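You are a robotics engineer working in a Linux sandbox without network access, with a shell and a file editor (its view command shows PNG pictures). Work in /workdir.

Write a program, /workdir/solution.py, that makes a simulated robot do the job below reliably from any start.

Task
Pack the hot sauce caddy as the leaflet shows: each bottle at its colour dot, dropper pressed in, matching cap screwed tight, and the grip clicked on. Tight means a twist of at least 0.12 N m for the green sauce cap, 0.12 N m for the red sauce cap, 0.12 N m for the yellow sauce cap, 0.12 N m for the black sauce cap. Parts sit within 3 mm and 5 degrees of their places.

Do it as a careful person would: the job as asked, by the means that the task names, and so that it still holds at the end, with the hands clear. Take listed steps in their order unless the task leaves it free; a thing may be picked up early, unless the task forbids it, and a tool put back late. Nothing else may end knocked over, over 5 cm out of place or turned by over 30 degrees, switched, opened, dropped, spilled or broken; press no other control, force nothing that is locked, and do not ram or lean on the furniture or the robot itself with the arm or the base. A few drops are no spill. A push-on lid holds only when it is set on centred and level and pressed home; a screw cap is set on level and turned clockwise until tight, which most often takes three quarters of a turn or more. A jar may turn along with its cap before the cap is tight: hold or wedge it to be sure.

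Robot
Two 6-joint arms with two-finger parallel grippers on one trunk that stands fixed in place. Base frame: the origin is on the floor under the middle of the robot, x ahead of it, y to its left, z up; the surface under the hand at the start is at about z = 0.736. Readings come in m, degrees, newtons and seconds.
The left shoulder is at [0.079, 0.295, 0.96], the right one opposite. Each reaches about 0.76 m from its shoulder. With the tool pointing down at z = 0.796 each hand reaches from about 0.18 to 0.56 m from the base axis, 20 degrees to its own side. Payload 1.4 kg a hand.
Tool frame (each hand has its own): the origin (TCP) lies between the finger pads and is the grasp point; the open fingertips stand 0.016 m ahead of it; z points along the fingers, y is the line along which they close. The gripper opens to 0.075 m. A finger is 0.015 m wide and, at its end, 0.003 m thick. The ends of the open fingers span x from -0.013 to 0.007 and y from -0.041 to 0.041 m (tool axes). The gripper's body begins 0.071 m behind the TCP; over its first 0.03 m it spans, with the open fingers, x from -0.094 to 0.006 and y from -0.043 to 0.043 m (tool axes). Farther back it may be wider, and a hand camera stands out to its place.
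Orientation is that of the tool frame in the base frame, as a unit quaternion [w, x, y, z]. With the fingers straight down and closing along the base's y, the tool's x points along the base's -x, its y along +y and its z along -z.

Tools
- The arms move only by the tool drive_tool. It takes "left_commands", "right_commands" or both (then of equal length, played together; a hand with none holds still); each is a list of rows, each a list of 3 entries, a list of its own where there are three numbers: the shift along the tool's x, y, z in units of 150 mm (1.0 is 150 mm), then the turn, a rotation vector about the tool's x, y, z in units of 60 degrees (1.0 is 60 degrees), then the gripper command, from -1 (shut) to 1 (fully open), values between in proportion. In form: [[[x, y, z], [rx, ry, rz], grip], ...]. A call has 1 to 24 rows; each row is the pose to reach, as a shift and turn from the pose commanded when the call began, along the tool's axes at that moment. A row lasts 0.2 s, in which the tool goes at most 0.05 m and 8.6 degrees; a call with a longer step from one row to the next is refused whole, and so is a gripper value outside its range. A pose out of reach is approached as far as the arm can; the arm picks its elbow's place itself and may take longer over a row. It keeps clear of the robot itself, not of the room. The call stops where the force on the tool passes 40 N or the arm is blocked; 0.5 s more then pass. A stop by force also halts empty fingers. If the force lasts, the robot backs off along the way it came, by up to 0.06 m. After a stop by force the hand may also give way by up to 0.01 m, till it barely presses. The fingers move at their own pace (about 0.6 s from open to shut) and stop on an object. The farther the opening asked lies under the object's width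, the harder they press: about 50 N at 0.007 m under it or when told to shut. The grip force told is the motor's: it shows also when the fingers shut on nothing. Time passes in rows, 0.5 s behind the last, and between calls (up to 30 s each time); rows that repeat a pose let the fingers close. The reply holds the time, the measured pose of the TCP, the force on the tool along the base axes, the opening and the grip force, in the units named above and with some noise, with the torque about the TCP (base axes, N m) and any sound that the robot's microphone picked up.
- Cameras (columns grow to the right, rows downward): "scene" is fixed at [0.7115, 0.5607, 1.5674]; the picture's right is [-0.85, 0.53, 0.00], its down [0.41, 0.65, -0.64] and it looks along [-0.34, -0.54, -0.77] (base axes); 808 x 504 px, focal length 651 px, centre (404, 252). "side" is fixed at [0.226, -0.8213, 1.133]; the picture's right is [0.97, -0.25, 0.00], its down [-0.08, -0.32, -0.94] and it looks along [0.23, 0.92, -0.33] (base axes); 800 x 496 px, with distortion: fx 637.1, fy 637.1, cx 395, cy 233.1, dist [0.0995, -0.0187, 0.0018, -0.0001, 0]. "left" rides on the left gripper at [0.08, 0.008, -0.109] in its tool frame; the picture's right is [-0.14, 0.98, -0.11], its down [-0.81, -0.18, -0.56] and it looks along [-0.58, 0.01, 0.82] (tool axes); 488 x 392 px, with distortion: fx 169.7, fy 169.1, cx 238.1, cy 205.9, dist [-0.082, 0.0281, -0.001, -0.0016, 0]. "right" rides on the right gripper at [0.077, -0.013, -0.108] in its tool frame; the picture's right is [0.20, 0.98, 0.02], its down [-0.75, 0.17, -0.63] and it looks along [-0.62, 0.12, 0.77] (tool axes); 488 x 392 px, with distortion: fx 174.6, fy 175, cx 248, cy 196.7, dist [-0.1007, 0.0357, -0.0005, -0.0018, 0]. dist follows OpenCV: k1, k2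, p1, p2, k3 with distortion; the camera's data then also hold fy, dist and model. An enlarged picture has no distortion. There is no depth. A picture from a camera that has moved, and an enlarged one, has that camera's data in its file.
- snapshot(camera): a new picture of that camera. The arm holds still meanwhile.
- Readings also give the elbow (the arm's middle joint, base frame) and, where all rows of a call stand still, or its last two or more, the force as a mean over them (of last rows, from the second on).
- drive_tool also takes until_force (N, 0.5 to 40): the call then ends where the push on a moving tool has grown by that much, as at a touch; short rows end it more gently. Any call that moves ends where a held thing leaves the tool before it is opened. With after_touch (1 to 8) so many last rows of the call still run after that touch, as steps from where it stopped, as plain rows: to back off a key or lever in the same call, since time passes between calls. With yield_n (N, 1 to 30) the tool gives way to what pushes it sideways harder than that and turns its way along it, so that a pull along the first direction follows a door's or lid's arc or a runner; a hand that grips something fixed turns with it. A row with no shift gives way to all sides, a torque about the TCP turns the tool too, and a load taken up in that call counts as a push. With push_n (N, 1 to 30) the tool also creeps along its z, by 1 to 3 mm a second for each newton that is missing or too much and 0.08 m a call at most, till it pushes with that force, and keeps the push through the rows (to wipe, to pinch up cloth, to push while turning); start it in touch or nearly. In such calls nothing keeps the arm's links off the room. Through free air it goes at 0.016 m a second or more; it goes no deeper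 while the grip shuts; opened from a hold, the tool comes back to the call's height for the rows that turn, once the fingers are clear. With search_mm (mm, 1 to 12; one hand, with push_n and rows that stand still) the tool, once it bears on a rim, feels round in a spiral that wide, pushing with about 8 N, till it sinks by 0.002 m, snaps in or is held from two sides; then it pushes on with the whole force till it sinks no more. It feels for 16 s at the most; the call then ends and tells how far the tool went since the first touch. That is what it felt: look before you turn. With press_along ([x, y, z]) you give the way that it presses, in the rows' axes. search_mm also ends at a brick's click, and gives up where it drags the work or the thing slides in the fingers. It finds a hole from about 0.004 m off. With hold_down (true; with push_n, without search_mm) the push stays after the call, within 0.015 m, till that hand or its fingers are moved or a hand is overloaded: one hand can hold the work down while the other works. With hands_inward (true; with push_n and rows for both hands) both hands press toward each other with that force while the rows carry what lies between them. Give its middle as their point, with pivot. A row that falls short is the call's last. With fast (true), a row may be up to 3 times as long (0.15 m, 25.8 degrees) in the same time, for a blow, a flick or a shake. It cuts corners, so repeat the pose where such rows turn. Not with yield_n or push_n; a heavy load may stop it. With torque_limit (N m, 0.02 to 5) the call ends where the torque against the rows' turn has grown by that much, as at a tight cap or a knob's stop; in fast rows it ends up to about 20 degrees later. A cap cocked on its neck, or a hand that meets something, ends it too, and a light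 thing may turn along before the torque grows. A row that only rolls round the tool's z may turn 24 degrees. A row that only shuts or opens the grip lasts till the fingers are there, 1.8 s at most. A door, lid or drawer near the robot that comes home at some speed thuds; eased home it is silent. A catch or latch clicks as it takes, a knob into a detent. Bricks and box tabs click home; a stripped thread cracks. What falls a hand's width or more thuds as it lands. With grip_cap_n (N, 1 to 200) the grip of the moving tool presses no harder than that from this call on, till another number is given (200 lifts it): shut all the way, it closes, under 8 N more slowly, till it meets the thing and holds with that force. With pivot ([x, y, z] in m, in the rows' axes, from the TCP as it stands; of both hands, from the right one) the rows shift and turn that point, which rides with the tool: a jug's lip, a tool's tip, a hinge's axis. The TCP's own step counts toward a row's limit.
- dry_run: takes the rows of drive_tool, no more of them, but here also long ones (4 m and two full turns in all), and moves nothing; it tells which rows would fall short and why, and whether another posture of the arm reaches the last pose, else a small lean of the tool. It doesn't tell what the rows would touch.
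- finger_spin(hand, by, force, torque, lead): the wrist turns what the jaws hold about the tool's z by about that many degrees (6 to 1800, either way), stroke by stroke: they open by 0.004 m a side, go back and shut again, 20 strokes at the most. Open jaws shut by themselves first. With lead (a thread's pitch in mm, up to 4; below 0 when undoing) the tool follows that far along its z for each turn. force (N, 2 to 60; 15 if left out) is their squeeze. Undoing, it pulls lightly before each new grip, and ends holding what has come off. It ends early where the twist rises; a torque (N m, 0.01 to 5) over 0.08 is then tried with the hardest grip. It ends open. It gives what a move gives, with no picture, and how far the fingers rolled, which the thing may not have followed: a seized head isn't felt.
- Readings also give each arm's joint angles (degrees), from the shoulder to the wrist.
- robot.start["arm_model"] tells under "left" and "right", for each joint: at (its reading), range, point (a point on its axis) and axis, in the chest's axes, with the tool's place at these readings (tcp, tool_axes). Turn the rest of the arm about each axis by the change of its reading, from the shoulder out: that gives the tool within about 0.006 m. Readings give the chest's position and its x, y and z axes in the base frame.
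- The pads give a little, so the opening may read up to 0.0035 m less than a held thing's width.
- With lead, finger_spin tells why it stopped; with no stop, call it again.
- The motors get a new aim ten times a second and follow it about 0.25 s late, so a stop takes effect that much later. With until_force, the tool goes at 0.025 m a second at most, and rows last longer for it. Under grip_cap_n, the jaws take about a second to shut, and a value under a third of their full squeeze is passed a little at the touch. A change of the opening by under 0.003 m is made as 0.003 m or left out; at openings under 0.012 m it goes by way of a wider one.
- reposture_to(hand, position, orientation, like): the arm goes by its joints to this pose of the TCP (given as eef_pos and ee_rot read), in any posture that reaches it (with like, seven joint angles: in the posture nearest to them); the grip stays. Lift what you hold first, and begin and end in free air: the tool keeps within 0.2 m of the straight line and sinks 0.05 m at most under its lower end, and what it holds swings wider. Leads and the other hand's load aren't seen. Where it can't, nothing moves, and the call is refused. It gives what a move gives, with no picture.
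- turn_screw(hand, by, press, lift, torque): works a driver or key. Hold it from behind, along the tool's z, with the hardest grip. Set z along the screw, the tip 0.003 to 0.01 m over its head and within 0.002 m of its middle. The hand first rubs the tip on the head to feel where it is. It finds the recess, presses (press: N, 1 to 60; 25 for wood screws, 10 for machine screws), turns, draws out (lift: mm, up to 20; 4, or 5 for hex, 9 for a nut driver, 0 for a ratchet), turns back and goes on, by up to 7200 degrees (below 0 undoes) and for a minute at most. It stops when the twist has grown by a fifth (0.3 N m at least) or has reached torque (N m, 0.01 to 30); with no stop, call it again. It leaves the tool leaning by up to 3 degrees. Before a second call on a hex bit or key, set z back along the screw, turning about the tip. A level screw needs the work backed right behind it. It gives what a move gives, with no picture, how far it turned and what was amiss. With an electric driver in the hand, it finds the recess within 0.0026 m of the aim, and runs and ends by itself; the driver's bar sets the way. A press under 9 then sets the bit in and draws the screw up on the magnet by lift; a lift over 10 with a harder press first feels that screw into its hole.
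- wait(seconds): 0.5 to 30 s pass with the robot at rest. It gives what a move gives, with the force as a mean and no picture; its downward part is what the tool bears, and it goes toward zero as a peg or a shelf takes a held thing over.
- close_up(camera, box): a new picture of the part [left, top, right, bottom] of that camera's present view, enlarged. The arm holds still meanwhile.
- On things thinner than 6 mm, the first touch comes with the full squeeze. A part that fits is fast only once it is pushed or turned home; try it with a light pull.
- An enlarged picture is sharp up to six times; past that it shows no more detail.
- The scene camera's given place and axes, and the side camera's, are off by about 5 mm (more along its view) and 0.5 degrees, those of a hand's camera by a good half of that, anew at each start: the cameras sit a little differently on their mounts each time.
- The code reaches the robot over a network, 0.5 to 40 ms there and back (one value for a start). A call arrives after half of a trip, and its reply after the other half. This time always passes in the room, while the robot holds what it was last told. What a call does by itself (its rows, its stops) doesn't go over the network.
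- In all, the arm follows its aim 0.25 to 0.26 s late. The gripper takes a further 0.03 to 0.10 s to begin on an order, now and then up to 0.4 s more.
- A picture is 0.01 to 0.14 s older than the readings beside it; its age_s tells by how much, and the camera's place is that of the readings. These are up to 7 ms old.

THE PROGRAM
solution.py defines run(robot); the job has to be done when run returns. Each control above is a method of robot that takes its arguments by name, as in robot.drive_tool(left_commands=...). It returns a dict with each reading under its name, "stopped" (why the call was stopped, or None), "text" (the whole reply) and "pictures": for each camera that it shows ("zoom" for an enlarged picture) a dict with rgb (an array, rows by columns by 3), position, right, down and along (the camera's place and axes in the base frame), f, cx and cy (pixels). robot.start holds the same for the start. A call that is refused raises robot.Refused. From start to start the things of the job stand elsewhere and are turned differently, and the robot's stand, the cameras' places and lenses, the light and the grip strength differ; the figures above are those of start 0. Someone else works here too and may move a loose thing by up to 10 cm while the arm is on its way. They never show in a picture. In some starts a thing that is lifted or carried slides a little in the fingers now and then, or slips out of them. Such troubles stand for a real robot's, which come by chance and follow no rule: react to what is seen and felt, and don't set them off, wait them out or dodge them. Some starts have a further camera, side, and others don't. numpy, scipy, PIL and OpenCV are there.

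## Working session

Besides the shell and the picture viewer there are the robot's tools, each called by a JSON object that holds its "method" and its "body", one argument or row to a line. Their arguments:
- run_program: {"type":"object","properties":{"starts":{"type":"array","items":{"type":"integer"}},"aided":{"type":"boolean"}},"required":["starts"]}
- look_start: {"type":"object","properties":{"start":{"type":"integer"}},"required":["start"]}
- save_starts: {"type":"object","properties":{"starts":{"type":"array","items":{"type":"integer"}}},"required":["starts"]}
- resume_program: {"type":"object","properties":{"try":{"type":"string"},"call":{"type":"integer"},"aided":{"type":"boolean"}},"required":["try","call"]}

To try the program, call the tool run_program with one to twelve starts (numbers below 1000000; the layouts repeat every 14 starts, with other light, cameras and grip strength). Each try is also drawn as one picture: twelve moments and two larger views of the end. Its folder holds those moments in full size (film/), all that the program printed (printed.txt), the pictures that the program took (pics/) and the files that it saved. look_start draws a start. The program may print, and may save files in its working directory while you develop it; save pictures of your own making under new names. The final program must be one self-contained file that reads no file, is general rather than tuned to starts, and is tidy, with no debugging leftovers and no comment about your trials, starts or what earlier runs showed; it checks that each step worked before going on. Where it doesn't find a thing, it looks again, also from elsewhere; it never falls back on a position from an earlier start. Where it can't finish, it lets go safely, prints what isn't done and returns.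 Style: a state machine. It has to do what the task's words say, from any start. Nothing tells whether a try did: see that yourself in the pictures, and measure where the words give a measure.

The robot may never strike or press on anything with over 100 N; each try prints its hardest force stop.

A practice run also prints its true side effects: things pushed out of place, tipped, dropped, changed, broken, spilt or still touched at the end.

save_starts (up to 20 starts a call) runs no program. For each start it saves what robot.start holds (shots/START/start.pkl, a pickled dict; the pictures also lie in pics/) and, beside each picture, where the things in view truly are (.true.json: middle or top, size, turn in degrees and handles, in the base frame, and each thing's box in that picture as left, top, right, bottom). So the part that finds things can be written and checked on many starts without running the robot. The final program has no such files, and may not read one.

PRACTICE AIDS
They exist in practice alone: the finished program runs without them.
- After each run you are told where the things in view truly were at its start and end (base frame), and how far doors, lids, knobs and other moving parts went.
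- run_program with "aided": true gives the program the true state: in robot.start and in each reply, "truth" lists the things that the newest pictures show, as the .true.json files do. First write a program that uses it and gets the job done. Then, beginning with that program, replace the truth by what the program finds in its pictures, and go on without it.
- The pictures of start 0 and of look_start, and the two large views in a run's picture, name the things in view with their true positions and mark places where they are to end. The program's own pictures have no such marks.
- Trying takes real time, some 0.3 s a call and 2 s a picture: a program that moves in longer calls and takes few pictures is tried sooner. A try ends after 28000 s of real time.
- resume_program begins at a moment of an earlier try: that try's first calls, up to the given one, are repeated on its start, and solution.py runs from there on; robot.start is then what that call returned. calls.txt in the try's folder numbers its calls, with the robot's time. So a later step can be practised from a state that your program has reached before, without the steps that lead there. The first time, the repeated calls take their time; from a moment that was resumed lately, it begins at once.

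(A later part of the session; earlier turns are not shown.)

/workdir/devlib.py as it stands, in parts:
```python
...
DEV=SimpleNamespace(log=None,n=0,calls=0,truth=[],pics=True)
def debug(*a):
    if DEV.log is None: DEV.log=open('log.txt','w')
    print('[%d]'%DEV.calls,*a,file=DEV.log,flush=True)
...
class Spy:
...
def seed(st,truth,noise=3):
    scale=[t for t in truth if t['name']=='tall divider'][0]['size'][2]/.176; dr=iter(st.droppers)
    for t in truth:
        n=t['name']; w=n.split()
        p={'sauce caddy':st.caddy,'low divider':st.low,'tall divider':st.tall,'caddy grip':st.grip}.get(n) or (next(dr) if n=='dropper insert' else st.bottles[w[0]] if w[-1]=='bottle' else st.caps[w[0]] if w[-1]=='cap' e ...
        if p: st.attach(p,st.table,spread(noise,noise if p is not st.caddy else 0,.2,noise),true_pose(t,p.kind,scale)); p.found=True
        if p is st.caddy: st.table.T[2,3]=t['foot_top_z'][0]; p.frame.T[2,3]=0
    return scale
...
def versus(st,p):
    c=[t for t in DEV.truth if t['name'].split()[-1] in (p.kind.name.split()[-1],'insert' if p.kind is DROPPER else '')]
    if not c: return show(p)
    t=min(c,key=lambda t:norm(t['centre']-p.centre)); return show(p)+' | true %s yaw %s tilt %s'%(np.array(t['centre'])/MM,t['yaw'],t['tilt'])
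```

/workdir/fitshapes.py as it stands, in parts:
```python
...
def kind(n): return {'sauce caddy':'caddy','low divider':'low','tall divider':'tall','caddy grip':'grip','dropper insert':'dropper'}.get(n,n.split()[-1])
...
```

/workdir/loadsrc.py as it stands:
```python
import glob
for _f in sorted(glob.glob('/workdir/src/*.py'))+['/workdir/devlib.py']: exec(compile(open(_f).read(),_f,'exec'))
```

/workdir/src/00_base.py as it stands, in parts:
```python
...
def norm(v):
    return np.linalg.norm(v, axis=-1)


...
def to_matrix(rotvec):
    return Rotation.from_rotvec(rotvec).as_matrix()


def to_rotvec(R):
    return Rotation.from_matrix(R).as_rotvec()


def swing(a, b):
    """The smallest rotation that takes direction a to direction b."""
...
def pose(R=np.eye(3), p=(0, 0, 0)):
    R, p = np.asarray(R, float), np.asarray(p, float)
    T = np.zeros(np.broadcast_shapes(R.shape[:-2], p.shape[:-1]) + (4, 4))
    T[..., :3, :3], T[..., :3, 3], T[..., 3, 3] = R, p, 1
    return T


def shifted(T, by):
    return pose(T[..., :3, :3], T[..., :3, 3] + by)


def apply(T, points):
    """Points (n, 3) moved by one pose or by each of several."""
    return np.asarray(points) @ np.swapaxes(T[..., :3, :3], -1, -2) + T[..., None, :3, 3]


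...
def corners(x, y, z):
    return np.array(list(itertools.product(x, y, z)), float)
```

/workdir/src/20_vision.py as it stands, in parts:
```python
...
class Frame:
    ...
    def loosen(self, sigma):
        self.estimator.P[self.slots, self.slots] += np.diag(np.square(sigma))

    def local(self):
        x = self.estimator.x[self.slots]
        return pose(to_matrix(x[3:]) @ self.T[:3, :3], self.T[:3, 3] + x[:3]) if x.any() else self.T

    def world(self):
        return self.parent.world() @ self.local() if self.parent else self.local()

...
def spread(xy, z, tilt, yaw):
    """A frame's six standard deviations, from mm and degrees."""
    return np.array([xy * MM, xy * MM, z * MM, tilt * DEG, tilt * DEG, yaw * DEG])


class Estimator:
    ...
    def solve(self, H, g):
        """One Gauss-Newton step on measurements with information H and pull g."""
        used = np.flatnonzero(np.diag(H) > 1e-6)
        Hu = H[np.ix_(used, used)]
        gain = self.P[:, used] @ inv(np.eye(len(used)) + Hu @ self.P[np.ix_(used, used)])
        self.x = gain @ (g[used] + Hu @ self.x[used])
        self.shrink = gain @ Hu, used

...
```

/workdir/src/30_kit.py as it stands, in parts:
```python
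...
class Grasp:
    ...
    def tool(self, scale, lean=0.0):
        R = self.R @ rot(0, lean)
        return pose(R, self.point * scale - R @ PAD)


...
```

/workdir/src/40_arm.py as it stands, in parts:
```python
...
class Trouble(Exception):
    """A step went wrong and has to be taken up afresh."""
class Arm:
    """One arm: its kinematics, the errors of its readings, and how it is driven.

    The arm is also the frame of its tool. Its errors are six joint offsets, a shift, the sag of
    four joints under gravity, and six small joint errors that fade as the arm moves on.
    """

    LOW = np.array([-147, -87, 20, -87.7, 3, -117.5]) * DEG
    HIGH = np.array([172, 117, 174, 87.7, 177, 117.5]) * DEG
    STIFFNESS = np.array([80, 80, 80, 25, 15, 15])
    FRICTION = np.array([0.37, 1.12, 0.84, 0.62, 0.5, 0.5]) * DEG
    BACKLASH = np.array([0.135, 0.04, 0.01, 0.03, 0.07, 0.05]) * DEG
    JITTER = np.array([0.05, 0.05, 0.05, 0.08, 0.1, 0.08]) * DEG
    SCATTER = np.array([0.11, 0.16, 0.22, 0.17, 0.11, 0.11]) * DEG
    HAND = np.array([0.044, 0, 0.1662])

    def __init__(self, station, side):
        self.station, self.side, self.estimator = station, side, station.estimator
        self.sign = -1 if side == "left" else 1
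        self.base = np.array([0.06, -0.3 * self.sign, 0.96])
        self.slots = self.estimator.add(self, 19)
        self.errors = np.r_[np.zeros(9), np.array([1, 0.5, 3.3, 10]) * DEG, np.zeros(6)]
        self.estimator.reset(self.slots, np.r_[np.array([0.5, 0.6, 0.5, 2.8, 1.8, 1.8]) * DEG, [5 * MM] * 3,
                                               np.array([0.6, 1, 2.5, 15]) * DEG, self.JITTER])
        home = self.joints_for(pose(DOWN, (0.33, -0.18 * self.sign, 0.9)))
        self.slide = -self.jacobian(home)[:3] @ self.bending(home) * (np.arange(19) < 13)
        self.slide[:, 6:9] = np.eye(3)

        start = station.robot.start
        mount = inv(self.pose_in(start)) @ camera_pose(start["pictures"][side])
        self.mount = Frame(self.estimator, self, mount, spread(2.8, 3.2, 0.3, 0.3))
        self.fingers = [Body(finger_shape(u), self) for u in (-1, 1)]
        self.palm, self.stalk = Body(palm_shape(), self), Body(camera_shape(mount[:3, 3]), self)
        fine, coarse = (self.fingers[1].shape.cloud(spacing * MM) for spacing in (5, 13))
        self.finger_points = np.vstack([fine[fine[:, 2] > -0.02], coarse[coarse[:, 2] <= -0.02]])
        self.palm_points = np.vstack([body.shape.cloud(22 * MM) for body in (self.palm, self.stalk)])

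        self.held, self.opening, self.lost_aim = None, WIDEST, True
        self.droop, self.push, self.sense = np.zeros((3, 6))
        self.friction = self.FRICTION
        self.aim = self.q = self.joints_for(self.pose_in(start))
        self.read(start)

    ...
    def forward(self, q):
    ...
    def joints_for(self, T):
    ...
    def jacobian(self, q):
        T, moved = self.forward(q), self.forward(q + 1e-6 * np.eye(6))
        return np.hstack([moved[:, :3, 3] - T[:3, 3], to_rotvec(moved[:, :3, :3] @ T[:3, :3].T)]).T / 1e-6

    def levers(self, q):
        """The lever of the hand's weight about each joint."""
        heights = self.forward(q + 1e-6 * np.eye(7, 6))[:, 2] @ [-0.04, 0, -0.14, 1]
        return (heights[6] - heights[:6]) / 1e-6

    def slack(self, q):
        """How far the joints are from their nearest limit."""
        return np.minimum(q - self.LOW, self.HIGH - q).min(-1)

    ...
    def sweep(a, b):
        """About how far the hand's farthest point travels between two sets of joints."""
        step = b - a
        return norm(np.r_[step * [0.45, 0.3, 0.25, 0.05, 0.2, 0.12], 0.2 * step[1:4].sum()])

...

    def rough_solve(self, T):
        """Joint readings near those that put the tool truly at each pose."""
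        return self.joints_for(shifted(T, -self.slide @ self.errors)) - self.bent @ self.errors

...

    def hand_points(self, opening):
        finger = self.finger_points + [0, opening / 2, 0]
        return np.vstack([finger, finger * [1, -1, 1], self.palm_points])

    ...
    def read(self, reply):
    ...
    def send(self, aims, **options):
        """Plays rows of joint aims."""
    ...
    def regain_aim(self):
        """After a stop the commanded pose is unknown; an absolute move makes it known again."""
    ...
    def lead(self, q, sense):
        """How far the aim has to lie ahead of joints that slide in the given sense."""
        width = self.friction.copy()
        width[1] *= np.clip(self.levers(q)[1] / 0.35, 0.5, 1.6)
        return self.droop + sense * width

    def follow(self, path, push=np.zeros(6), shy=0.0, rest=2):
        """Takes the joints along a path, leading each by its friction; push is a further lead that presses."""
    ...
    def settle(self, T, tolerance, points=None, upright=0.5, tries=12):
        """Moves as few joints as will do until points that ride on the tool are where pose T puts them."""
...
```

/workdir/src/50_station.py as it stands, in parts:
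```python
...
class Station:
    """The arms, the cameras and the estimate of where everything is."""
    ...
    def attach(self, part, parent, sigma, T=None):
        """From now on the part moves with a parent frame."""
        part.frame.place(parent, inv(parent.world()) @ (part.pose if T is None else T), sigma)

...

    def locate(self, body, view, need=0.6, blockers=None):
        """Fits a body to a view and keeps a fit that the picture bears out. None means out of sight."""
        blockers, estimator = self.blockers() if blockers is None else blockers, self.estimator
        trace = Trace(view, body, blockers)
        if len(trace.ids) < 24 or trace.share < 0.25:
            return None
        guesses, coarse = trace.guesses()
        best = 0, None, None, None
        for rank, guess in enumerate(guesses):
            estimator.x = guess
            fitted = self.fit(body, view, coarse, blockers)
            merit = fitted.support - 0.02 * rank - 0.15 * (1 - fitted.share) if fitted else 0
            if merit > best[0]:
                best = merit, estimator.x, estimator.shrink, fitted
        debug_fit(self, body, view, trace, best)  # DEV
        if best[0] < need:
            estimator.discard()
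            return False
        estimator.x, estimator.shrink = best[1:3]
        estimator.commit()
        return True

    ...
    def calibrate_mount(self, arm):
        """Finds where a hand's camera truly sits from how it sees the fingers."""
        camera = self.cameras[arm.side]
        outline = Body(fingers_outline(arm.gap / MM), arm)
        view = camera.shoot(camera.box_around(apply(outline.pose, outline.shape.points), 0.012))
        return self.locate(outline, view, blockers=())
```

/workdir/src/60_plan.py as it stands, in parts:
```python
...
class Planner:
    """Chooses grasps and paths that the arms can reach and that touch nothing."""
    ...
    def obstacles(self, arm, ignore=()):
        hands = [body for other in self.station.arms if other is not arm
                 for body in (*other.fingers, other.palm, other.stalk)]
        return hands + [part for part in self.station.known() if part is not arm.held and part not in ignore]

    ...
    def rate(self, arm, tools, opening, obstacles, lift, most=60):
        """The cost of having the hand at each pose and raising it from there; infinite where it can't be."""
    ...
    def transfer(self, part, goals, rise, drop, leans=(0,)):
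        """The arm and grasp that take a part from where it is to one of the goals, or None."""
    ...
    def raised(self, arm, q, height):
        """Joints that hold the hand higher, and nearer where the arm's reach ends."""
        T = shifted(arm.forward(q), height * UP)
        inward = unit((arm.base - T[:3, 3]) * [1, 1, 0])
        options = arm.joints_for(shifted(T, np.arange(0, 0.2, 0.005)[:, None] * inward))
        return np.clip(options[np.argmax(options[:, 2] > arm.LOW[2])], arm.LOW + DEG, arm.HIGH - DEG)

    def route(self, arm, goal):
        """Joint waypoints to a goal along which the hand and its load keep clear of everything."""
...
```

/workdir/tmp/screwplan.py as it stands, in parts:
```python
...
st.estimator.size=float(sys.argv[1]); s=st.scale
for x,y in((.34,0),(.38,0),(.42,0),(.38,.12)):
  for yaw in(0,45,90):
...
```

```bash
cd /workdir && sed -i 's/for x,y in((.34,0),(.38,0),(.42,0),(.38,.12))/for x,y in((.47,0),(.51,0),(.55,-.05),(.59,-.05))/' tmp/screwplan.py && python3 tmp/screwplan.py 1.0 && cat > src/70_skills.py <<'E'


# ---------------------------------------------------------------- moving, taking and setting down

class Worker:
    """The skills that all steps share. One arm works while the other stands aside and watches."""

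    def __init__(self, station):
        self.station, self.planner, self.arm = station, Planner(station), None

    def travel(self, arm, goal, pace=0.034):
        if arm.lost_aim:
            arm.regain_aim()
        path = [arm.q]
        for q in self.planner.route(arm, goal):
            share = np.linspace(0, 1, int(arm.sweep(path[-1], q) / pace) + 3)[1:, None]
            path += list(path[-1] + (q - path[-1]) * (share - np.sin(2 * np.pi * share) / 10))
        arm.follow(path)

    def stand_aside(self, arm):
        R = rot(2, 55 * DEG * arm.sign) @ DOWN @ rot(1, 0.1)
        self.travel(arm, arm.joints_for(pose(R, (0.24, -0.53 * arm.sign, 0.99))))

    def engage(self, arm):
        if self.arm not in (None, arm):
            self.stand_aside(self.arm)
        self.arm = arm

    def glide(self, T, pace=0.012, push=np.zeros(6)):
        """Moves the tool straight to a pose."""
        arm, start = self.arm, self.arm.world()
        turn, shift = to_rotvec(T[:3, :3] @ start[:3, :3].T), T[:3, 3] - start[:3, 3]
        shares = np.linspace(0, 1, int(max(norm(shift), 0.15 * norm(turn)) / pace) + 2)[1:]
        arm.follow([arm.solve(pose(to_matrix(turn * s) @ start[:3, :3], start[:3, 3] + shift * s))
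                    for s in shares], push)

    def set_fingers(self, opening, force=200):
        self.arm.opening = min(opening, WIDEST)
        self.arm.send([self.arm.q + self.arm.droop + self.arm.push] * 5, grip_cap_n=force)

    def look(self, *parts, enough=3):
        return self.station.look(parts, self.arm.side, enough)

    def approach(self, part, hold, width, height=0.045):
        """Brings the open hand over a part and makes sure that the part is still there."""
        arm = self.arm
        arm.opening = min(width + TAKING_GAP, WIDEST)
        self.travel(arm, self.planner.raised(arm, arm.solve(part.pose @ hold), height))
        part.frame.loosen(spread(2, 0.3, 0.2, 2))
        if not self.look(part)[0]:
            part.found = False
            raise Trouble(f"the {part} isn't where it was")

    def take(self, part, plan, rise, force=200):
        self.engage(plan.arm)
        arm, width = self.arm, plan.grasp.width * part.scale
        self.approach(part, plan.hold, width)
        target = part.pose @ plan.hold
        self.glide(shifted(target, 0.025 * UP))
        self.glide(target, 0.007)
        miss = arm.settle(target, 0.9 * MM, upright=0.8, tries=6)
        self.set_fingers(0, force)
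        debug("take", versus(self.station, part), "miss %.1f gap %.1f of %.1f" % (miss / MM, arm.gap / MM, width / MM))  # DEV
        if not -4.5 * MM < arm.gap - width < 3 * MM:
            raise Trouble(f"the fingers missed the {part}")
        T = inv(arm.world()) @ part.pose
        pinch = apply(plan.hold, [PAD])[0]
        R = swing(T[:3, :3] @ plan.hold[:3, 1], [0, 1, 0]) @ T[:3, :3]
        T = pose(R, apply(T, [pinch])[0] * [1, 0, 1] - R @ pinch)
        self.station.attach(part, arm, spread(1.5, 1.5, 2, 2), arm.world() @ T)
        arm.held = part
        self.glide(shifted(arm.world(), rise * UP))
        self.look(part)
        debug("held", versus(self.station, part), to_rotvec(part.frame.T[:3, :3] @ R.T) / DEG, (part.frame.T - T)[:3, 3] / MM)  # DEV

    def tool_for(self, goal):
        """The tool pose that puts the held part at a pose."""
        return goal @ inv(self.arm.held.frame.local())

    def best_turn(self, goal, drop):
        """The turn of the held part about its axis that suits the arm best at a goal."""
        arm, turns = self.arm, self.arm.held.kind.turns
        cost = self.planner.rate(arm, self.tool_for(goal @ turns), arm.gap + LEAVING_GAP,
                                 self.planner.obstacles(arm), drop)
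        if not np.isfinite(cost.min()):
            raise Trouble(f"the {arm.held} can't be set down as it is held")
        return turns[cost.argmin()]

    def foot(self):
        """Points round the lower end of the held part, in the tool's axes."""
        part = self.arm.held
        x, y, _ = part.shape.vertices.max(0) * part.scale
        return apply(part.frame.local(), corners((-x, x), (-y, y), (0,)))

    def line_up(self, base, seat, height, tolerance):
        """Holds the part over its seat on a base part, by sight. Gives the seat, turned as the part will sit."""
        arm, part = self.arm, self.arm.held
        seat = seat @ self.best_turn(base.pose @ seat, height)

        def over(by):
            return self.tool_for(shifted(base.pose @ seat, by * UP))

        self.travel(arm, self.planner.raised(arm, arm.solve(over(height)), 0.015))
        for attempt in range(4):
            part.frame.loosen(spread(1.5, 1.5, 2, 2) / (1 + 4 * attempt))
            base.frame.loosen(spread(1.5, 0.1, 0.05, 1) / (1 + 4 * attempt))
            if not all(self.look(base, part)):
                raise Trouble(f"the {part} or the {base} isn't where it was")
            miss = arm.settle(over(height), tolerance, self.foot(), 0.25, 0)
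            debug("line_up", "%.2f" % (miss / MM), versus(self.station, part), "||", versus(self.station, base))  # DEV
            if miss < 1.3 * tolerance:
                break
            arm.settle(over(height), tolerance, self.foot(), 0.25)
        return seat

    def pressing(self, force, torque=0.0):
        """The lead that makes the arm press down at the held part with a force, and twist it."""
        arm = self.arm
        pull = -force * UP
        moment = np.cross(arm.held.centre - arm.world()[:3, 3], pull) + torque * UP
        return arm.jacobian(arm.q).T @ np.r_[pull, moment] / arm.STIFFNESS

    def release(self, parent, rise=0.04):
        arm, part = self.arm, self.arm.held
        arm.follow([arm.q] * 2, rest=0)
        self.station.attach(part, parent, spread(1.5, 1.5, 1.5, 1.5))
        arm.held = None
        self.set_fingers(arm.gap + LEAVING_GAP + 2 * MM)
        self.glide(shifted(arm.world(), 0.02 * UP), 0.007)
        arm.follow(np.linspace(arm.q, self.planner.raised(arm, arm.q, rise - 0.02), 3)[1:])
E
cat > solution.py <<'E'
exec(open('/workdir/loadsrc.py').read())
def begin(robot):
    robot=Spy(robot); st=Station(robot); w=Worker(st); sc=seed(st,robot.start['truth'])
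    for a in st.arms:
        a.opening=.04; w.stand_aside(a); st.calibrate_mount(a)
    st.look([st.caddy,st.tall,*st.bottles.values()],'scene')
    debug('scale',sc,st.scale,'level',st.level)
    return st,w
def move_caddy(st,w):
    c=st.caddy; goals=[pose(rot(2,y*DEG),(.40,0.0,st.level)) for y in(90,)]
    p=w.planner.transfer(c,goals,.015,.015); debug(p.arm.side,p.cost,p.grasp.point,p.grasp.slant/DEG)
    w.take(c,p,.02); a=w.arm; G=p.goal@w.best_turn(p.goal,.015)
    w.travel(a,a.solve(w.tool_for(shifted(G,.02*UP)))); c.frame.loosen(spread(1,1,1,1)); w.look(c); w.glide(w.tool_for(shifted(G,-.001*UP)),.006); w.release(st.table)
    st.attach(c,st.table,spread(3,0,0,3),G); w.look(c); debug(versus(st,c))
def insert(st,w,part,base,seat,depth,rise,tol=.4*MM):
    p=w.planner.transfer(part,[base.pose@seat],rise,depth+.004,(0,-6,6)); debug(part,p.arm.side,p.cost,p.grasp.point/MM,p.grasp.slant/DEG,p.grasp.width)
    w.take(part,p,rise); a=w.arm
    seat=w.line_up(base,seat,depth+.003,tol)
    for h in(depth-.004,depth-.012,depth/2,0,-.004):
        w.glide(w.tool_for(shifted(base.pose@seat,h*UP)),.004); E=inv(base.pose@seat)@part.pose
        debug('h %.1f'%(h/MM),E[:3,3]/MM,to_rotvec(E[:3,:3])/DEG,a.force)
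    for f in(8,16):
        a.follow([a.q]*3,w.pressing(f)); E=inv(base.pose@seat)@part.pose; debug('f',f,E[:3,3]/MM,to_rotvec(E[:3,:3])/DEG,a.force)
    w.release(base.frame); base.frame.loosen(spread(1.5,0,0,1)); w.look(base,part); E=inv(base.pose@seat)@part.pose; debug('end',E[:3,3]/MM,to_rotvec(E[:3,:3])/DEG,versus(st,part),versus(st,base))
def run(robot):
  try:
    st,w=begin(robot); move_caddy(st,w); s=st.scale*MM
    insert(st,w,st.low,st.caddy,pose(rot(2,np.pi/2),(0,0,FLOOR*s)),(RIM-FLOOR)*s,.024)
    insert(st,w,st.tall,st.caddy,pose(p=(0,0,FLOOR*s)),(RIM-FLOOR)*s,.024)
  except Exception: debug(traceback.format_exc()); print(traceback.format_exc()[-400:])
E
```

```text
642
0.47 0  0 (-30,-27)  70@ 52 150@ 52 | (+30,-27)  50@ 30  90@ 52 | (-30,+27) 150@ 52  70@ 52 | (+30,+27)  90@ 52  50@ 30
0.47 0 45 (-2,-41)  50@ 30 100@ 52 | (+41,+2)  50@ 30  40@ 52 | (-41,-2) 160@ 52 120@ 52 | (+2,+41) 140@ 52  60@ 52
0.47 0 90 (+27,-30)  50@ 30  50@ 52 | (+27,+30)  50@ 52  50@ 30 | (-27,-30) 110@ 52 170@ 52 | (-27,+30) 170@ 52 110@ 52
0.51 0  0 (-30,-27)  65@ 52 145@ 45 | (+30,-27)  25@ 38  80@ 52 | (-30,+27) 145@ 45  65@ 52 | (+30,+27)  80@ 52  25@ 38
0.51 0 45 (-2,-41)  35@ 30  90@ 52 | (+41,+2)  50@ 30  30@ 52 | (-41,-2) 155@ 52 120@ 45 | (+2,+41) 130@ 52  55@ 52
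0.51 0 90 (+27,-30)  50@ 30  40@ 52 | (+27,+30)  40@ 52  50@ 30 | (-27,-30) 105@ 52 170@ 45 | (-27,+30) 170@ 45 105@ 52
0.55 -0.05  0 (-30,-27)  50@ 52 135@ 52 | (+30,-27)   5@ 45  70@ 52 | (-30,+27) 130@ 52  70@ 52 | (+30,+27)  65@ 52  25@ 38
0.55 -0.05 45 (-2,-41)   0@ 52  80@ 52 | (+41,+2)   5@ 45  25@ 38 | (-41,-2) 130@ 52 125@ 52 | (+2,+41) 120@ 52  60@ 52
0.55 -0.05 90 (+27,-30)   5@ 45  30@ 52 | (+27,+30)  25@ 52  40@ 30 | (-27,-30)  85@ 52 165@ 45 | (-27,+30) 135@ 52 110@ 52
0.59 -0.05  0 (-30,-27)  40@ 52 125@ 52 | (+30,-27)   0@ 52  55@ 52 | (-30,+27) 120@ 52  65@ 52 | (+30,+27)  50@ 52   5@ 45
0.59 -0.05 45 (-2,-41)   0@ 52  70@ 52 | (+41,+2)   0@ 52   5@ 52 | (-41,-2) 115@ 52 120@ 52 | (+2,+41) 105@ 52  50@ 52
0.59 -0.05 90 (+27,-30)   0@ 52  15@ 52 | (+27,+30)  10@ 52  25@ 38 | (-27,-30)  80@ 52 145@ 52 | (-27,+30) 120@ 52 105@ 52
```

{"method": "run_program", "body": {
  "starts": [9],
  "aided": true
}}

```text
start 9: the program ran to its end; ended at 146 s after 163 calls; force stops 0; side effects: sauce handle is still touched; picture: runs/013_start9/film.png
truly, at the start (base frame, m): sauce caddy middle [0.535, 0.013, 0.768], turned -17.0 degrees; low divider middle [0.503, -0.206, 0.773], turned 73.0 degrees; tall divider middle [0.574, -0.228, 0.842], turned 73.0 degrees; green sauce bottle middle [0.505, 0.201, 0.822], turned -142.0 degrees; red sauce bottle middle [0.583, 0.171, 0.822], turned -83.0 degrees; yellow sauce bottle middle [0.478, 0.303, 0.822], turned 110.0 degrees; black sauce bottle middle [0.582, 0.288, 0.822], turned 107.0 degrees; caddy grip middle [0.409, -0.189, 0.762], turned 47.0 degrees; dropper insert middle [0.4, -0.129, 0.758], turned -67.0 degrees; green sauce cap middle [0.407, 0.236, 0.765], turned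 -98.0 degrees; dropper insert middle [0.618, -0.203, 0.758], turned -54.0 degrees; red sauce cap middle [0.402, 0.411, 0.754], turned 162.0 degrees; dropper insert middle [0.451, -0.288, 0.758], turned 136.0 degrees; yellow sauce cap middle [0.372, 0.192, 0.765], turned 94.0 degrees; dropper insert middle [0.365, -0.258, 0.758], turned 92.0 degrees; black sauce cap middle [0.393, 0.308, 0.765], turned -153.0 degrees
truly, at the end (base frame, m): sauce caddy middle [0.393, 0.005, 0.774], turned -91.0 degrees; low divider middle [0.389, -0.003, 0.802], turned 8.0 degrees; tall divider middle [0.395, 0.001, 0.902], turned 91.0 degrees; green sauce bottle middle [0.505, 0.201, 0.822], turned -142.0 degrees; red sauce bottle middle [0.583, 0.171, 0.822], turned -83.0 degrees; yellow sauce bottle middle [0.478, 0.303, 0.822], turned 110.0 degrees; black sauce bottle middle [0.582, 0.288, 0.822], turned 107.0 degrees; caddy grip middle [0.405, -0.184, 0.762], turned 49.0 degrees; dropper insert middle [0.394, -0.125, 0.758], turned -65.0 degrees; green sauce cap middle [0.407, 0.236, 0.765], turned -98.0 degrees; dropper insert middle [0.614, -0.193, 0.758], turned -52.0 degrees; red sauce cap middle [0.402, 0.411, 0.754], turned 162.0 degrees; dropper insert middle [0.45, -0.282, 0.758], turned 137.0 degrees; yellow sauce cap middle [0.372, 0.192, 0.765], turned 94.0 degrees; dropper insert middle [0.363, -0.255, 0.758], turned 94.0 degrees; black sauce cap middle [0.393, 0.308, 0.765], turned -153.0 degrees
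addy,pose(p=(0,0,FLOOR*s)),(RIM-FLOOR)*s,.024)
    ~~~~~~^^^^^^^^^^^^^^^^^^^^^^^^^^^^^^^^^^^^^^^^^^^^^^^^^^^^^^^^^^^^^^^^
  File "solution.py", line 18, in insert
    seat=w.line_up(base,seat,depth+.003,tol)
  File "/workdir/src/70_skills.py", line 108, in line_up
    raise Trouble(f"the {part} or the {base} isn't where it was")
<run_path>.Trouble: the tall divider or the caddy isn't where it was
```

```bash
cd /workdir && cut -c1-200 runs/013_start9/log.txt | head -120
```

```text
[1] route left short 0.0 [30.0 30.0]
[3]   fit#1 left other merit 0.96 share 1.00 n 108 [ 0.9 -0.5 -7.4]
[4] route right short 0.0 [30.0 30.0]
[6]   fit#2 right other merit 1.00 share 1.00 n 108 [-1.0 -1.7  7.1]
[7]   fit#3 scene caddy merit 0.99 share 1.00 n 450 [ 3.5 -5.2  1.7]
[8]   fit#4 scene tall divider merit 0.95 share 0.88 n 195 [1.0 0.5 0.1]
[9]   fit#5 scene green bottle merit 0.85 share 1.00 n 148 [-2.0 -0.4  0.5]
[10]   fit#6 scene red bottle merit 0.86 share 1.00 n 149 [-0.9 -0.3  0.9]
[11]   fit#7 scene yellow bottle merit 0.85 share 0.93 n 140 [-0.7  0.0  0.6]
[12]   fit#8 scene black bottle merit 0.86 share 0.80 n 118 [ 0.1  0.5 -0.4]
[13]   fit#9 side caddy merit 0.93 share 0.81 n 270 [-6.7  1.7 -2.6]
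[14]   fit#10 side tall divider merit 0.87 share 0.81 n 186 [-0.5 -0.0  0.6]
[14]   fit#11 side green bottle merit 0.70 share 0.69 n 104 [ 0.8  1.4 -3.0]
[15]   fit#12 side red bottle merit 0.83 share 0.32 n 50 [-0.1  3.2 -2.5]
[16]   fit#13 side yellow bottle merit 0.76 share 1.00 n 152 [ 0.4  1.1 -1.1]
[17]   fit#14 side black bottle merit 0.83 share 1.00 n 151 [ 0.1  0.9 -1.0]
[17] scale 1.0568181818181819 1.0575801391561646 level 0.7408065029692648
[17] right 0.8744808493671801 [-0.1 -0.0  0.0] 20.0
[17] route right short 0.0 [30.0 14.4]
[20]   fit#15 right caddy merit 0.89 share 0.97 n 420 [ 2.3 10.1  1.5]
[21]   fit#16 scene caddy merit 0.90 share 0.80 n 362 [ 0.1 -0.9  0.2]
[22]   fit#17 side caddy merit 0.92 share 0.80 n 267 [-0.0  0.1  0.1]
[27] take caddy [535.2  13.1 767.9] yaw -17.3 tilt 0.1 | true [536.0  13.0 768.0] yaw -17.0 tilt 0 miss 0.6 gap 8.0 of 8.4
[29]   fit#18 right caddy merit 0.91 share 0.75 n 311 [-0.1 -0.1  1.4]
[30]   fit#19 scene caddy merit 0.86 share 0.75 n 337 [-0.1 -1.0 -0.5]
[31]   fit#20 side caddy merit 0.89 share 0.66 n 220 [-1.5  4.1 -0.8]
[31] held caddy [527.8   7.2 773.3] yaw -17.2 tilt 2.5 | true [528.0   7.0 771.0] yaw -17.0 tilt 2 [ 0.3 -0.1  0.0] [-0.2  0.0 -1.3]
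[31] route right short 0.0 [ 0.5 20.2]
[33]   fit#21 right caddy merit 0.87 share 0.74 n 306 [-0.1  0.1  0.3]
[34]   fit#22 scene caddy merit 0.97 share 0.88 n 380 [-0.1  0.7 -0.1]
[35]   fit#23 side caddy merit 0.92 share 0.76 n 254 [-0.2  0.6 -0.7]
[41]   fit#24 right caddy merit 0.52 share 0.97 n 420 [ 1.7 -2.7  0.7]
[42]   fit#25 scene caddy merit 0.75 share 0.98 n 422 [-5.0  2.2  0.5]
[43]   fit#26 side caddy merit 0.45 share 0.90 n 302 [-0.2 -0.1  0.5]
[43] caddy [395.8   2.1 769.9] yaw -89.1 tilt 0.0 | true [395.0   0.0 774.0] yaw -89.0 tilt 5
[43] low divider right 0.8087429534632998 [-17.0   0.0  23.0] 10.0 0.005900000000000001
[43] route right short 0.0 [10.3 13.6]
[45]   fit#27 right low divider merit 0.93 share 1.00 n 182 [ 1.9 -1.2 -3.2]
[46]   fit#28 scene low divider merit 0.43 share 0.55 n 108 [6.2 0.2 1.6]
[47]   fit#29 side low divider merit 0.88 share 0.73 n 138 [ 0.2 -0.9  3.2]
[50] take low divider [ 505.5 -208.3  774.5] yaw 73.1 tilt 0.4 | true [ 503.0 -206.0  773.0] yaw 73.0 tilt 0 miss 0.9 gap 5.6 of 6.2
[52]   fit#30 right low divider merit 0.77 share 0.38 n 68 [ 0.2  1.3 -1.7]
[53]   fit#31 scene low divider merit 0.70 share 0.32 n 65 [-2.0  3.6 -3.2]
[54]   fit#32 side low divider merit 0.79 share 0.76 n 144 [-0.3 -0.8  1.1]
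[54] held low divider [ 501.2 -207.0  793.4] yaw 73.4 tilt 0.4 | true [ 500.0 -207.0  793.0] yaw 73.0 tilt 1 [ 0.4  0.1 -0.2] [-0.9  0.2  1.5]
[54] route right short 0.0 [25.8 17.1]
[56]   fit#33 right caddy merit 0.48 share 0.85 n 387 [ 2.5 -1.8  1.7]
[57]   fit#34 right low divider merit 0.82 share 0.38 n 68 [ 0.6 -0.0 -0.9]
[58]   fit#35 scene caddy merit 0.64 share 0.57 n 248 [-0.2 -0.3  0.1]
[58]   fit#36 scene low divider merit 0.91 share 0.45 n 84 [-1.3 -0.2  1.2]
[59]   fit#37 side caddy merit 0.51 share 0.79 n 266 [ 0.1 -0.7  0.5]
[60]   fit#38 side low divider merit 0.94 share 0.78 n 149 [-0.1 -0.4  0.5]
[60] line_up 4.75 low divider [392.1  -0.7 828.7] yaw 1.0 tilt 1.1 | true [391.0   0.0 828.0] yaw 1.0 tilt 1 || caddy [395.3   1.6 767.8] yaw -89.2 tilt 0.0 | true [395.0   0.0 774.0] yaw -89.0 tilt 5
[73]   fit#39 right caddy merit 0.56 share 0.84 n 382 [ 0.8 -0.3  0.2]
[74]   fit#40 right low divider merit 0.82 share 0.38 n 68 [ 0.2 -0.0 -0.0]
[75]   fit#41 scene caddy merit 0.64 share 0.57 n 246 [0.0 0.1 0.1]
[75]   fit#42 scene low divider merit 0.88 share 0.44 n 83 [0.0 0.6 0.6]
[76]   fit#43 side caddy merit 0.52 share 0.78 n 263 [ 0.0 -0.6  0.4]
[77]   fit#44 side low divider merit 0.93 share 0.77 n 148 [-0.0 -0.4  0.4]
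[77] line_up 4.38 low divider [392.1  -0.3 827.2] yaw 1.0 tilt 0.9 | true [391.0   0.0 827.0] yaw 1.0 tilt 1 || caddy [395.3   1.7 767.8] yaw -89.1 tilt 0.0 | true [395.0   0.0 774.0] yaw -89.0 tilt 5
[90]   fit#45 right caddy merit 0.54 share 0.84 n 382 [0.8 0.5 0.4]
[91]   fit#46 right low divider merit 0.81 share 0.38 n 68 [-0.0  0.0  0.0]
[92]   fit#47 scene caddy merit 0.61 share 0.58 n 251 [0.2 0.1 0.1]
[92]   fit#48 scene low divider merit 0.87 share 0.43 n 81 [ 0.1 -0.3 -0.1]
[93]   fit#49 side caddy merit 0.50 share 0.77 n 260 [ 0.0 -0.3  0.2]
[94]   fit#50 side low divider merit 0.65 share 0.77 n 147 [-0.2  0.0  0.1]
[94] line_up 3.48 low divider [393.2   0.4 825.8] yaw 0.6 tilt 1.4 | true [392.0   1.0 825.0] yaw 1.0 tilt 3 || caddy [395.5   1.8 767.8] yaw -89.0 tilt 0.0 | true [395.0   1.0 774.0] yaw -89.0 tilt 5
[107]   fit#51 right caddy merit 0.53 share 0.84 n 383 [ 1.3 -0.0  0.8]
[108]   fit#52 right low divider merit 0.82 share 0.38 n 68 [-0.0  0.0  0.0]
[109]   fit#53 scene caddy merit 0.62 share 0.58 n 249 [0.2 0.1 0.1]
[109]   fit#54 scene low divider merit 0.87 share 0.44 n 82 [-0.4  0.1  0.2]
[110]   fit#55 side caddy merit 0.49 share 0.77 n 259 [ 0.1 -0.2  0.1]
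[111]   fit#56 side low divider merit 0.59 share 0.76 n 146 [-0.2  0.2 -0.1]
[111] line_up 2.75 low divider [393.7   1.2 825.6] yaw 0.8 tilt 1.0 | true [393.0   2.0 825.0] yaw 1.0 tilt 3 || caddy [395.8   2.0 767.9] yaw -89.0 tilt 0.0 | true [395.0   1.0 774.0] yaw -89.0 tilt 
[124] h 46.1 [-1.9  0.1 53.9] [0.1 0.3 0.1] [ 0.7  0.3 16.7]
[125] h 38.1 [-1.2 -0.7 52.6] [ 0.1  0.2 -0.0] [-0.5  0.0 18.4]
[126] h 25.1 [-0.7  0.8 49.9] [ 0.6 -0.4  0.1] [-1.5 -1.9 22.6]
[127] h 0.0 [ 3.9  3.4 38.3] [ 1.1 -1.4  0.1] [-4.9 -2.3 28.2]
[128] h -4.0 [ 4.0  3.8 37.4] [ 1.3 -1.5  0.1] [-3.3 -2.7 28.4]
[129] f 8 [ 4.4  4.2 39.9] [ 1.4 -1.6  0.1] [-0.8  0.1 13.6]
[130] f 16 [ 3.5  3.8 39.1] [ 1.3 -1.4  0.1] [ 1.2  1.0 20.3]
[135]   fit#57 right caddy merit 0.49 share 0.91 n 417 [4.1 2.8 1.1]
[136]   fit#58 right low divider merit 0.58 share 0.96 n 173 [-2.9 -2.8 -0.7]
[137]   fit#59 scene caddy merit 0.67 share 0.60 n 260 [2.7 5.1 0.2]
[137]   fit#60 scene low divider merit 0.48 share 0.60 n 112 [-4.0 -2.9 -0.8]
[138]   fit#61 side caddy merit 0.41 share 0.72 n 242 [ 0.1 -0.5  0.4]
[139]   fit#62 side low divider merit 0.27 share 0.88 n 169 [-1.0  0.9 -5.4]
[139] end [ 4.7  4.5 41.1] [ 1.5 -1.7  0.1] low divider [402.4  11.3 811.6] yaw 2.5 tilt 2.2 | true [393.0   5.0 801.0] yaw 1.0 tilt 29 caddy [398.5   7.2 768.0] yaw -87.6 tilt 0.0 | true [398.0   3.0
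[139] tall divider right 1.0089230698218001 [  0.0   0.0 148.4] 29.999999999999996 0.005900000000000001
[139] route right short 0.0 [-0.4  7.7]
[141]   fit#63 right tall divider merit 0.88 share 0.83 n 184 [ 8.7 -0.4  0.5]
[142]   fit#64 scene tall divider merit 0.89 share 0.68 n 152 [-3.9  2.5 -1.5]
[143]   fit#65 side tall divider merit 0.92 share 0.72 n 166 [-0.5 -2.9 -0.3]
[152] take tall divider [ 575.6 -229.7  842.3] yaw 72.6 tilt 0.2 | true [ 574.0 -229.0  842.0] yaw 72.0 tilt 0 miss 2.1 gap 5.9 of 6.2
[154]   fit#66 right tall divider merit 0.90 share 0.71 n 158 [-0.9 -1.1 -1.2]
[155]   fit#67 scene tall divider merit 0.90 share 0.62 n 137 [ 1.9 -3.4  2.6]
[156]   fit#68 side tall divider merit 0.92 share 0.71 n 163 [ 0.7  3.2 -1.8]
[156] held tall divider [ 576.1 -231.2  846.7] yaw 72.7 tilt 1.2 | true [ 574.0 -231.0  846.0] yaw 72.0 tilt 1 [-0.3  0.0 -0.0] [2.0 1.0 0.6]
[156] route right short 0.0 [12.9  3.2]
[158]   fit#69 right caddy merit 0.46 share 0.48 n 218 [-5.2 -1.5  0.1]
[159]   fit#70 right tall divider merit 0.90 share 0.69 n 152 [ 0.3 -0.2 -0.5]
[160]   fit#71 scene caddy merit 0.45 share 0.77 n 333 [-3.0 -0.5 -0.0]
[161]   fit#72 scene tall divider merit 0.78 share 0.72 n 121 [ 2.8  1.2 -1.3]
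[162]   fit#73 side caddy merit 0.46 share 0.72 n 241 [ 0.1 -2.5  0.2]
[163]   fit#74 side tall divider merit 0.89 share 0.74 n 165 [ 0.1 -0.1 -0.3]
[163] Traceback (most recent call last):
  File "solution.py", line 29, in run
    insert(st,w,st.tall,st.caddy,pose(p=(0,0,FLOOR*s)),(RIM-FLOOR)*s,.024)
    ~~~~~~^^^^^^^^^^^^^^^^^^^^^^^^^^^^^^^^^^^^^^^^^^^^^^^^^^^^^^^^^^^^^^^^
  File "solution.py", line 18, in insert
    seat=w.line_up(base,seat,depth+.003,tol)
  File "/workdir/src/70_skills.py", line 108, in line_up
    raise Trouble(f"the {part} or the {base} isn't where it was")
<run_path>.Trouble: the tall divider or the caddy isn't where it was
```

View /workdir/runs/013_start9/film.png

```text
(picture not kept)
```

```bash
cd /workdir
cd runs/013_start9/fits && python3 ../../../mont.py a.png 3 1 0001.jpg 0002.jpg 0015.jpg 0027.jpg 0030.jpg 0063.jpg; cat ../../../mont.py
```

```text
import sys
from dev_util import *
# usage: mont.py out cols scale files...
out,cols,sc=sys.argv[1],int(sys.argv[2]),float(sys.argv[3])
ims=[]
for f in sys.argv[4:]:
    i=rd(f); i=cv2.resize(i,None,fx=sc,fy=sc,interpolation=cv2.INTER_AREA if sc<1 else cv2.INTER_CUBIC)
    cv2.putText(i,f.split('/')[-1][:-4],(3,14),0,0.5,(0,255,255),1); ims.append(i)
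save(out,tile(ims,cols))
```

View /workdir/tmp/a.png

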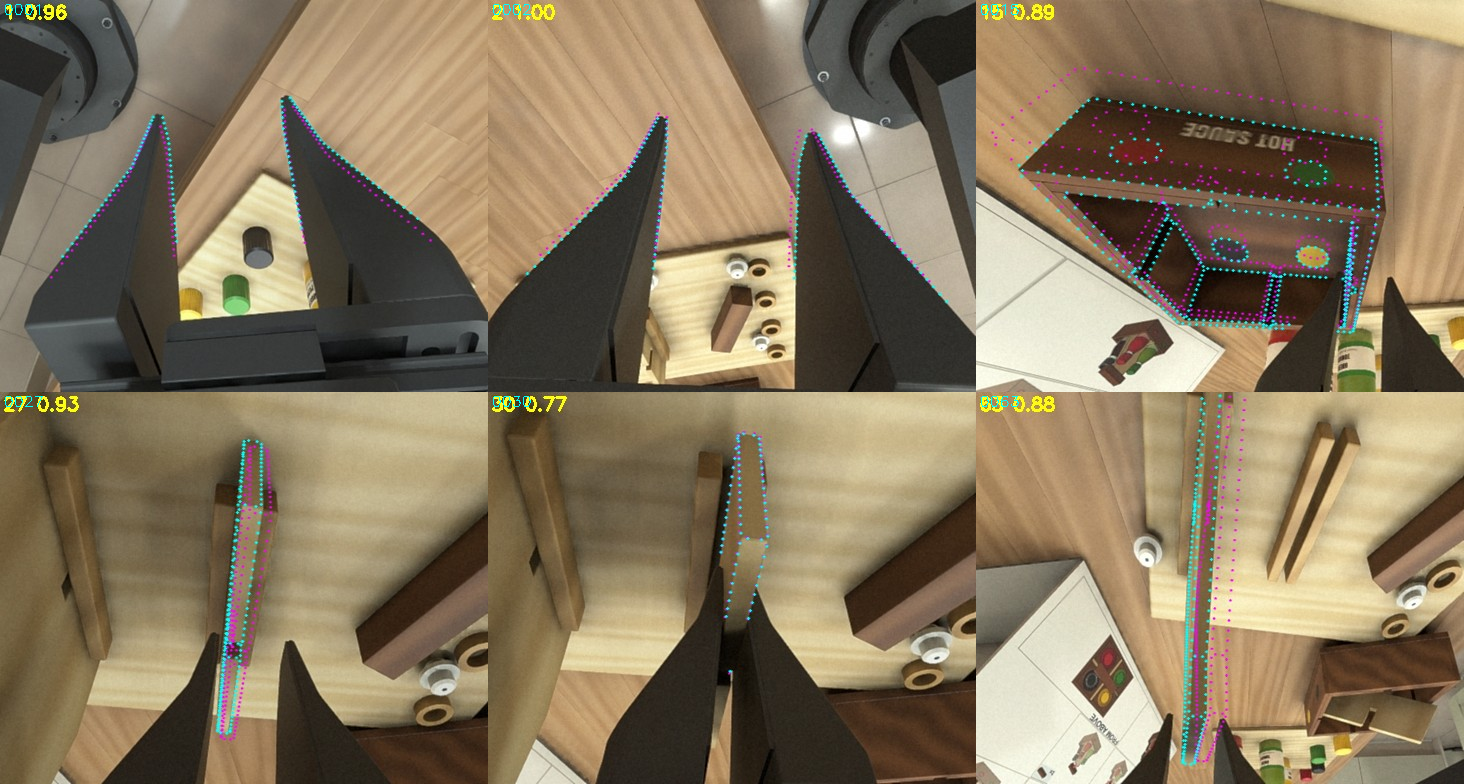

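```bash
cd /workdir && cat > ed.py <<'E'
import glob
def sub(name,a,b,count=1):
    p=glob.glob(f'/workdir/src/*{name}*.py')[0] if '.' not in name else '/workdir/'+name
    s=open(p).read(); assert a in s,(name,a[:60]); open(p,'w').write(s.replace(a,b) if count==0 else s.replace(a,b,count))
def between(name,a,b,new):
    p=glob.glob(f'/workdir/src/*{name}*.py')[0] if '.' not in name else '/workdir/'+name
    s=open(p).read(); i=s.index(a); j=s.index(b,i+1) if b else len(s); open(p,'w').write(s[:i]+new+s[j:])
E
python3 - <<'E'
from ed import *
between('arm','    def levers(','    def slack','''    def levers(self, q):
        """The lever of the hand's weight about each joint."""
        heights = self.forward(q[..., None, :] + 1e-6 * np.eye(7, 6))[..., 2, :] @ [-0.04, 0, -0.14, 1]
        return (heights[..., 6:] - heights[..., :6]) / 1e-6

''')
between('arm','    def rough_solve(','    def hand_points','''    def offsets(self, q):
        """True joint angles less their readings."""
        return self.errors[:6] + self.errors[13:] + self.levers(q) * np.pad(self.errors[9:13], 1)

    def rough_solve(self, T):
        """The joint readings that put the tool truly at each pose, but for the backlash."""
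        q = self.joints_for(shifted(T, -self.slide @ self.errors))
        return q - self.offsets(q)

    def solve(self, T):
        q = self.rough_solve(T)
        step = q + self.BACKLASH * self.sense - self.q
        return q + self.BACKLASH * np.where(np.abs(step) > 0.02 * DEG, np.sign(step), self.sense)

    def predict(self, q):
        """About where the tool truly is at joint readings."""
        return shifted(self.forward(q + self.offsets(q)), self.slide @ self.errors)

    def exerting(self, force, at, torque=0.0):
        """The lead of the joints' aim that exerts a force at a point, and a torque."""
        moment = np.cross(at - self.world()[:3, 3], force) + torque
        return self.jacobian(self.q).T @ np.r_[force, moment] / self.STIFFNESS

''')
sub('arm','''        return self.droop + sense * width
''','''        return self.droop + sense * width + self.weight * self.bearing(q)

    def bearing(self, q):
        """The lead that bears one newton of the held part's weight."""
        if not self.held:
            return np.zeros(6)
        middle = apply(self.held.frame.T, [self.held.shape.centre * self.held.scale])[0]
        return -self.levers(q, middle) / self.STIFFNESS

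    def weigh(self, sense):
        """Corrects the held part's weight from how far a lift has fallen short."""
        bearing = self.bearing(self.q) * np.abs(sense)
        miss = self.aim - self.q - self.lead(self.q, sense)
        self.weight = np.clip(self.weight + bearing @ miss / (bearing @ bearing + 1e-6), 0, 9)
''')
sub('arm','def levers(self, q):\n        """The lever of the hand\'s weight about each joint."""','def levers(self, q, middle=(-0.04, 0, -0.14)):\n        """The lever about each joint of the hand\'s weight, or of another that rides on the tool."""')
sub('arm','@ [-0.04, 0, -0.14, 1]','@ [*middle, 1]')
sub('arm','self.held, self.opening, self.lost_aim = None, WIDEST, True','self.held, self.weight, self.opening, self.lost_aim = None, 0.0, WIDEST, True')
sub('arm','spread(2.8, 3.2, 0.3, 0.3)','spread(3.2, 4.5, 0.3, 0.3)')
sub('arm','[-147, -87, 20, -87.7','[-147, -87, 17, -87.7')
sub('arm','''        return np.minimum(q - self.LOW, self.HIGH - q).min(-1)''','''        return (np.minimum(q - self.LOW, self.HIGH - q) - self.SPARE).min(-1)''')
sub('arm','    STIFFNESS =','    SPARE = np.array([1, 2, 12, 1.2, 1.5, 1.5]) * DEG\n    STIFFNESS =')
sub('plan','options[:, 2] > arm.LOW[2]','options[:, 2] > min(q[2], arm.LOW[2] + arm.SPARE[2])')
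between('skills','        R = rot(2, 55','    def engage','''        R = rot(2, 25 * DEG * arm.sign) @ DOWN @ rot(1, -55 * DEG)
        self.travel(arm, arm.joints_for(pose(R, (0.31, -0.4 * arm.sign, 1.07))))

''')
sub('skills','self.arm.send([self.arm.q + self.arm.droop + self.arm.push] * 5','self.arm.send([self.arm.q + self.arm.lead(self.arm.q, 0) + self.arm.push] * 5')
sub('skills','''        arm.follow([arm.solve(pose(to_matrix(turn * s) @ start[:3, :3], start[:3, 3] + shift * s))
                    for s in shares], push)''','''        return arm.follow([arm.solve(pose(to_matrix(turn * s) @ start[:3, :3], start[:3, 3] + shift * s))
                           for s in shares], push)''')
sub('skills','''        arm.held = part
        self.glide(shifted(arm.world(), rise * UP))
''','''        arm.held, arm.weight = part, 0.0
        lifted = shifted(arm.world(), rise * UP)
        for _ in range(3):
            arm.weigh(self.glide(lifted, 0.007))
            debug("weight %.2f" % arm.weight, (arm.world() - lifted)[:3, 3] / MM)  # DEV
            if arm.world()[2, 3] > lifted[2, 3] - 2.5 * MM:
                break
''')
between('skills','        arm = self.arm\n        pull','    def release','''        return self.arm.exerting(-force * UP, self.arm.held.centre, torque * UP)

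''')
sub('station','need=0.6','need=0.66')
sub('solution.py','st,w=begin(robot); move_caddy(st,w);','st,w=begin(robot);')
sub('solution.py','base.frame.loosen(spread(1.5,0,0,1))','base.frame.loosen(spread(1.5,0.1,0.1,1))')
sub('solution.py','''  except''','''    for c,cell in zip(COLOURS,CELLS): insert(st,w,st.bottles[c],st.caddy,pose(p=np.array([*cell,1])*(DOT_X,DOT_Y,FLOOR)*s),(RIM-FLOOR)*s,.015,.8*MM)
    w.stand_aside(w.arm)
  except''')
E
```

```text
(no output)
```

{"method": "run_program", "body": {
  "starts": [11],
  "aided": true
}}

```text
start 11: the program ran to its end; ended at 27 s after 35 calls; force stops 0; side effects: sauce divider is still touched; picture: runs/014_start11/film.png
truly, at the start (base frame, m): sauce caddy middle [0.452, 0.043, 0.771], turned -5.0 degrees; low divider middle [0.486, -0.156, 0.776], turned 101.0 degrees; tall divider middle [0.534, -0.161, 0.841], turned 109.0 degrees; green sauce bottle middle [0.497, 0.26, 0.822], turned -138.0 degrees; red sauce bottle middle [0.442, 0.228, 0.822], turned 7.0 degrees; yellow sauce bottle middle [0.509, 0.339, 0.822], turned -63.0 degrees; black sauce bottle middle [0.434, 0.295, 0.822], turned -7.0 degrees; caddy grip middle [0.413, -0.134, 0.766], turned -19.0 degrees; dropper insert middle [0.45, -0.249, 0.762], turned 20.0 degrees; green sauce cap middle [0.39, 0.243, 0.769], turned -74.0 degrees; dropper insert middle [0.597, -0.189, 0.762], turned -102.0 degrees; red sauce cap middle [0.391, 0.4, 0.759], turned 129.0 degrees; dropper insert middle [0.32, -0.209, 0.754], turned -29.0 degrees; yellow sauce cap middle [0.312, 0.3, 0.769], turned 114.0 degrees; dropper insert middle [0.513, -0.313, 0.752], turned 151.0 degrees; black sauce cap middle [0.306, 0.201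, 0.769], turned -81.0 degrees
truly, at the end (base frame, m): sauce caddy middle [0.452, 0.043, 0.771], turned -5.0 degrees; low divider middle [0.487, -0.156, 0.777], turned 100.0 degrees; tall divider middle [0.536, -0.16, 0.841], turned 109.0 degrees; green sauce bottle middle [0.497, 0.26, 0.822], turned -138.0 degrees; red sauce bottle middle [0.442, 0.228, 0.822], turned 7.0 degrees; yellow sauce bottle middle [0.509, 0.339, 0.822], turned -63.0 degrees; black sauce bottle middle [0.434, 0.295, 0.822], turned -7.0 degrees; caddy grip middle [0.415, -0.133, 0.766], turned -19.0 degrees; dropper insert middle [0.452, -0.249, 0.762], turned 20.0 degrees; green sauce cap middle [0.39, 0.243, 0.769], turned -74.0 degrees; dropper insert middle [0.598, -0.189, 0.762], turned -102.0 degrees; red sauce cap middle [0.391, 0.4, 0.759], turned 129.0 degrees; dropper insert middle [0.322, -0.209, 0.752], turned -29.0 degrees; yellow sauce cap middle [0.312, 0.3, 0.769], turned 114.0 degrees; dropper insert middle [0.513, -0.313, 0.752], turned 151.0 degrees; black sauce cap middle [0.306, 0.201, 0.769], turned -81.0 degrees
pose(rot(2,np.pi/2),(0,0,FLOOR*s)),(RIM-FLOOR)*s,.024)
    ~~~~~~^^^^^^^^^^^^^^^^^^^^^^^^^^^^^^^^^^^^^^^^^^^^^^^^^^^^^^^^^^^^^^^^^^^^^^^^^^^^
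  File "solution.py", line 17, in insert
    w.take(part,p,rise); a=w.arm
    ~~~~~~^^^^^^^^^^^^^
  File "/workdir/src/70_skills.py", line 65, in take
    raise Trouble(f"the fingers missed the {part}")
<run_path>.Trouble: the fingers missed the low divider
```

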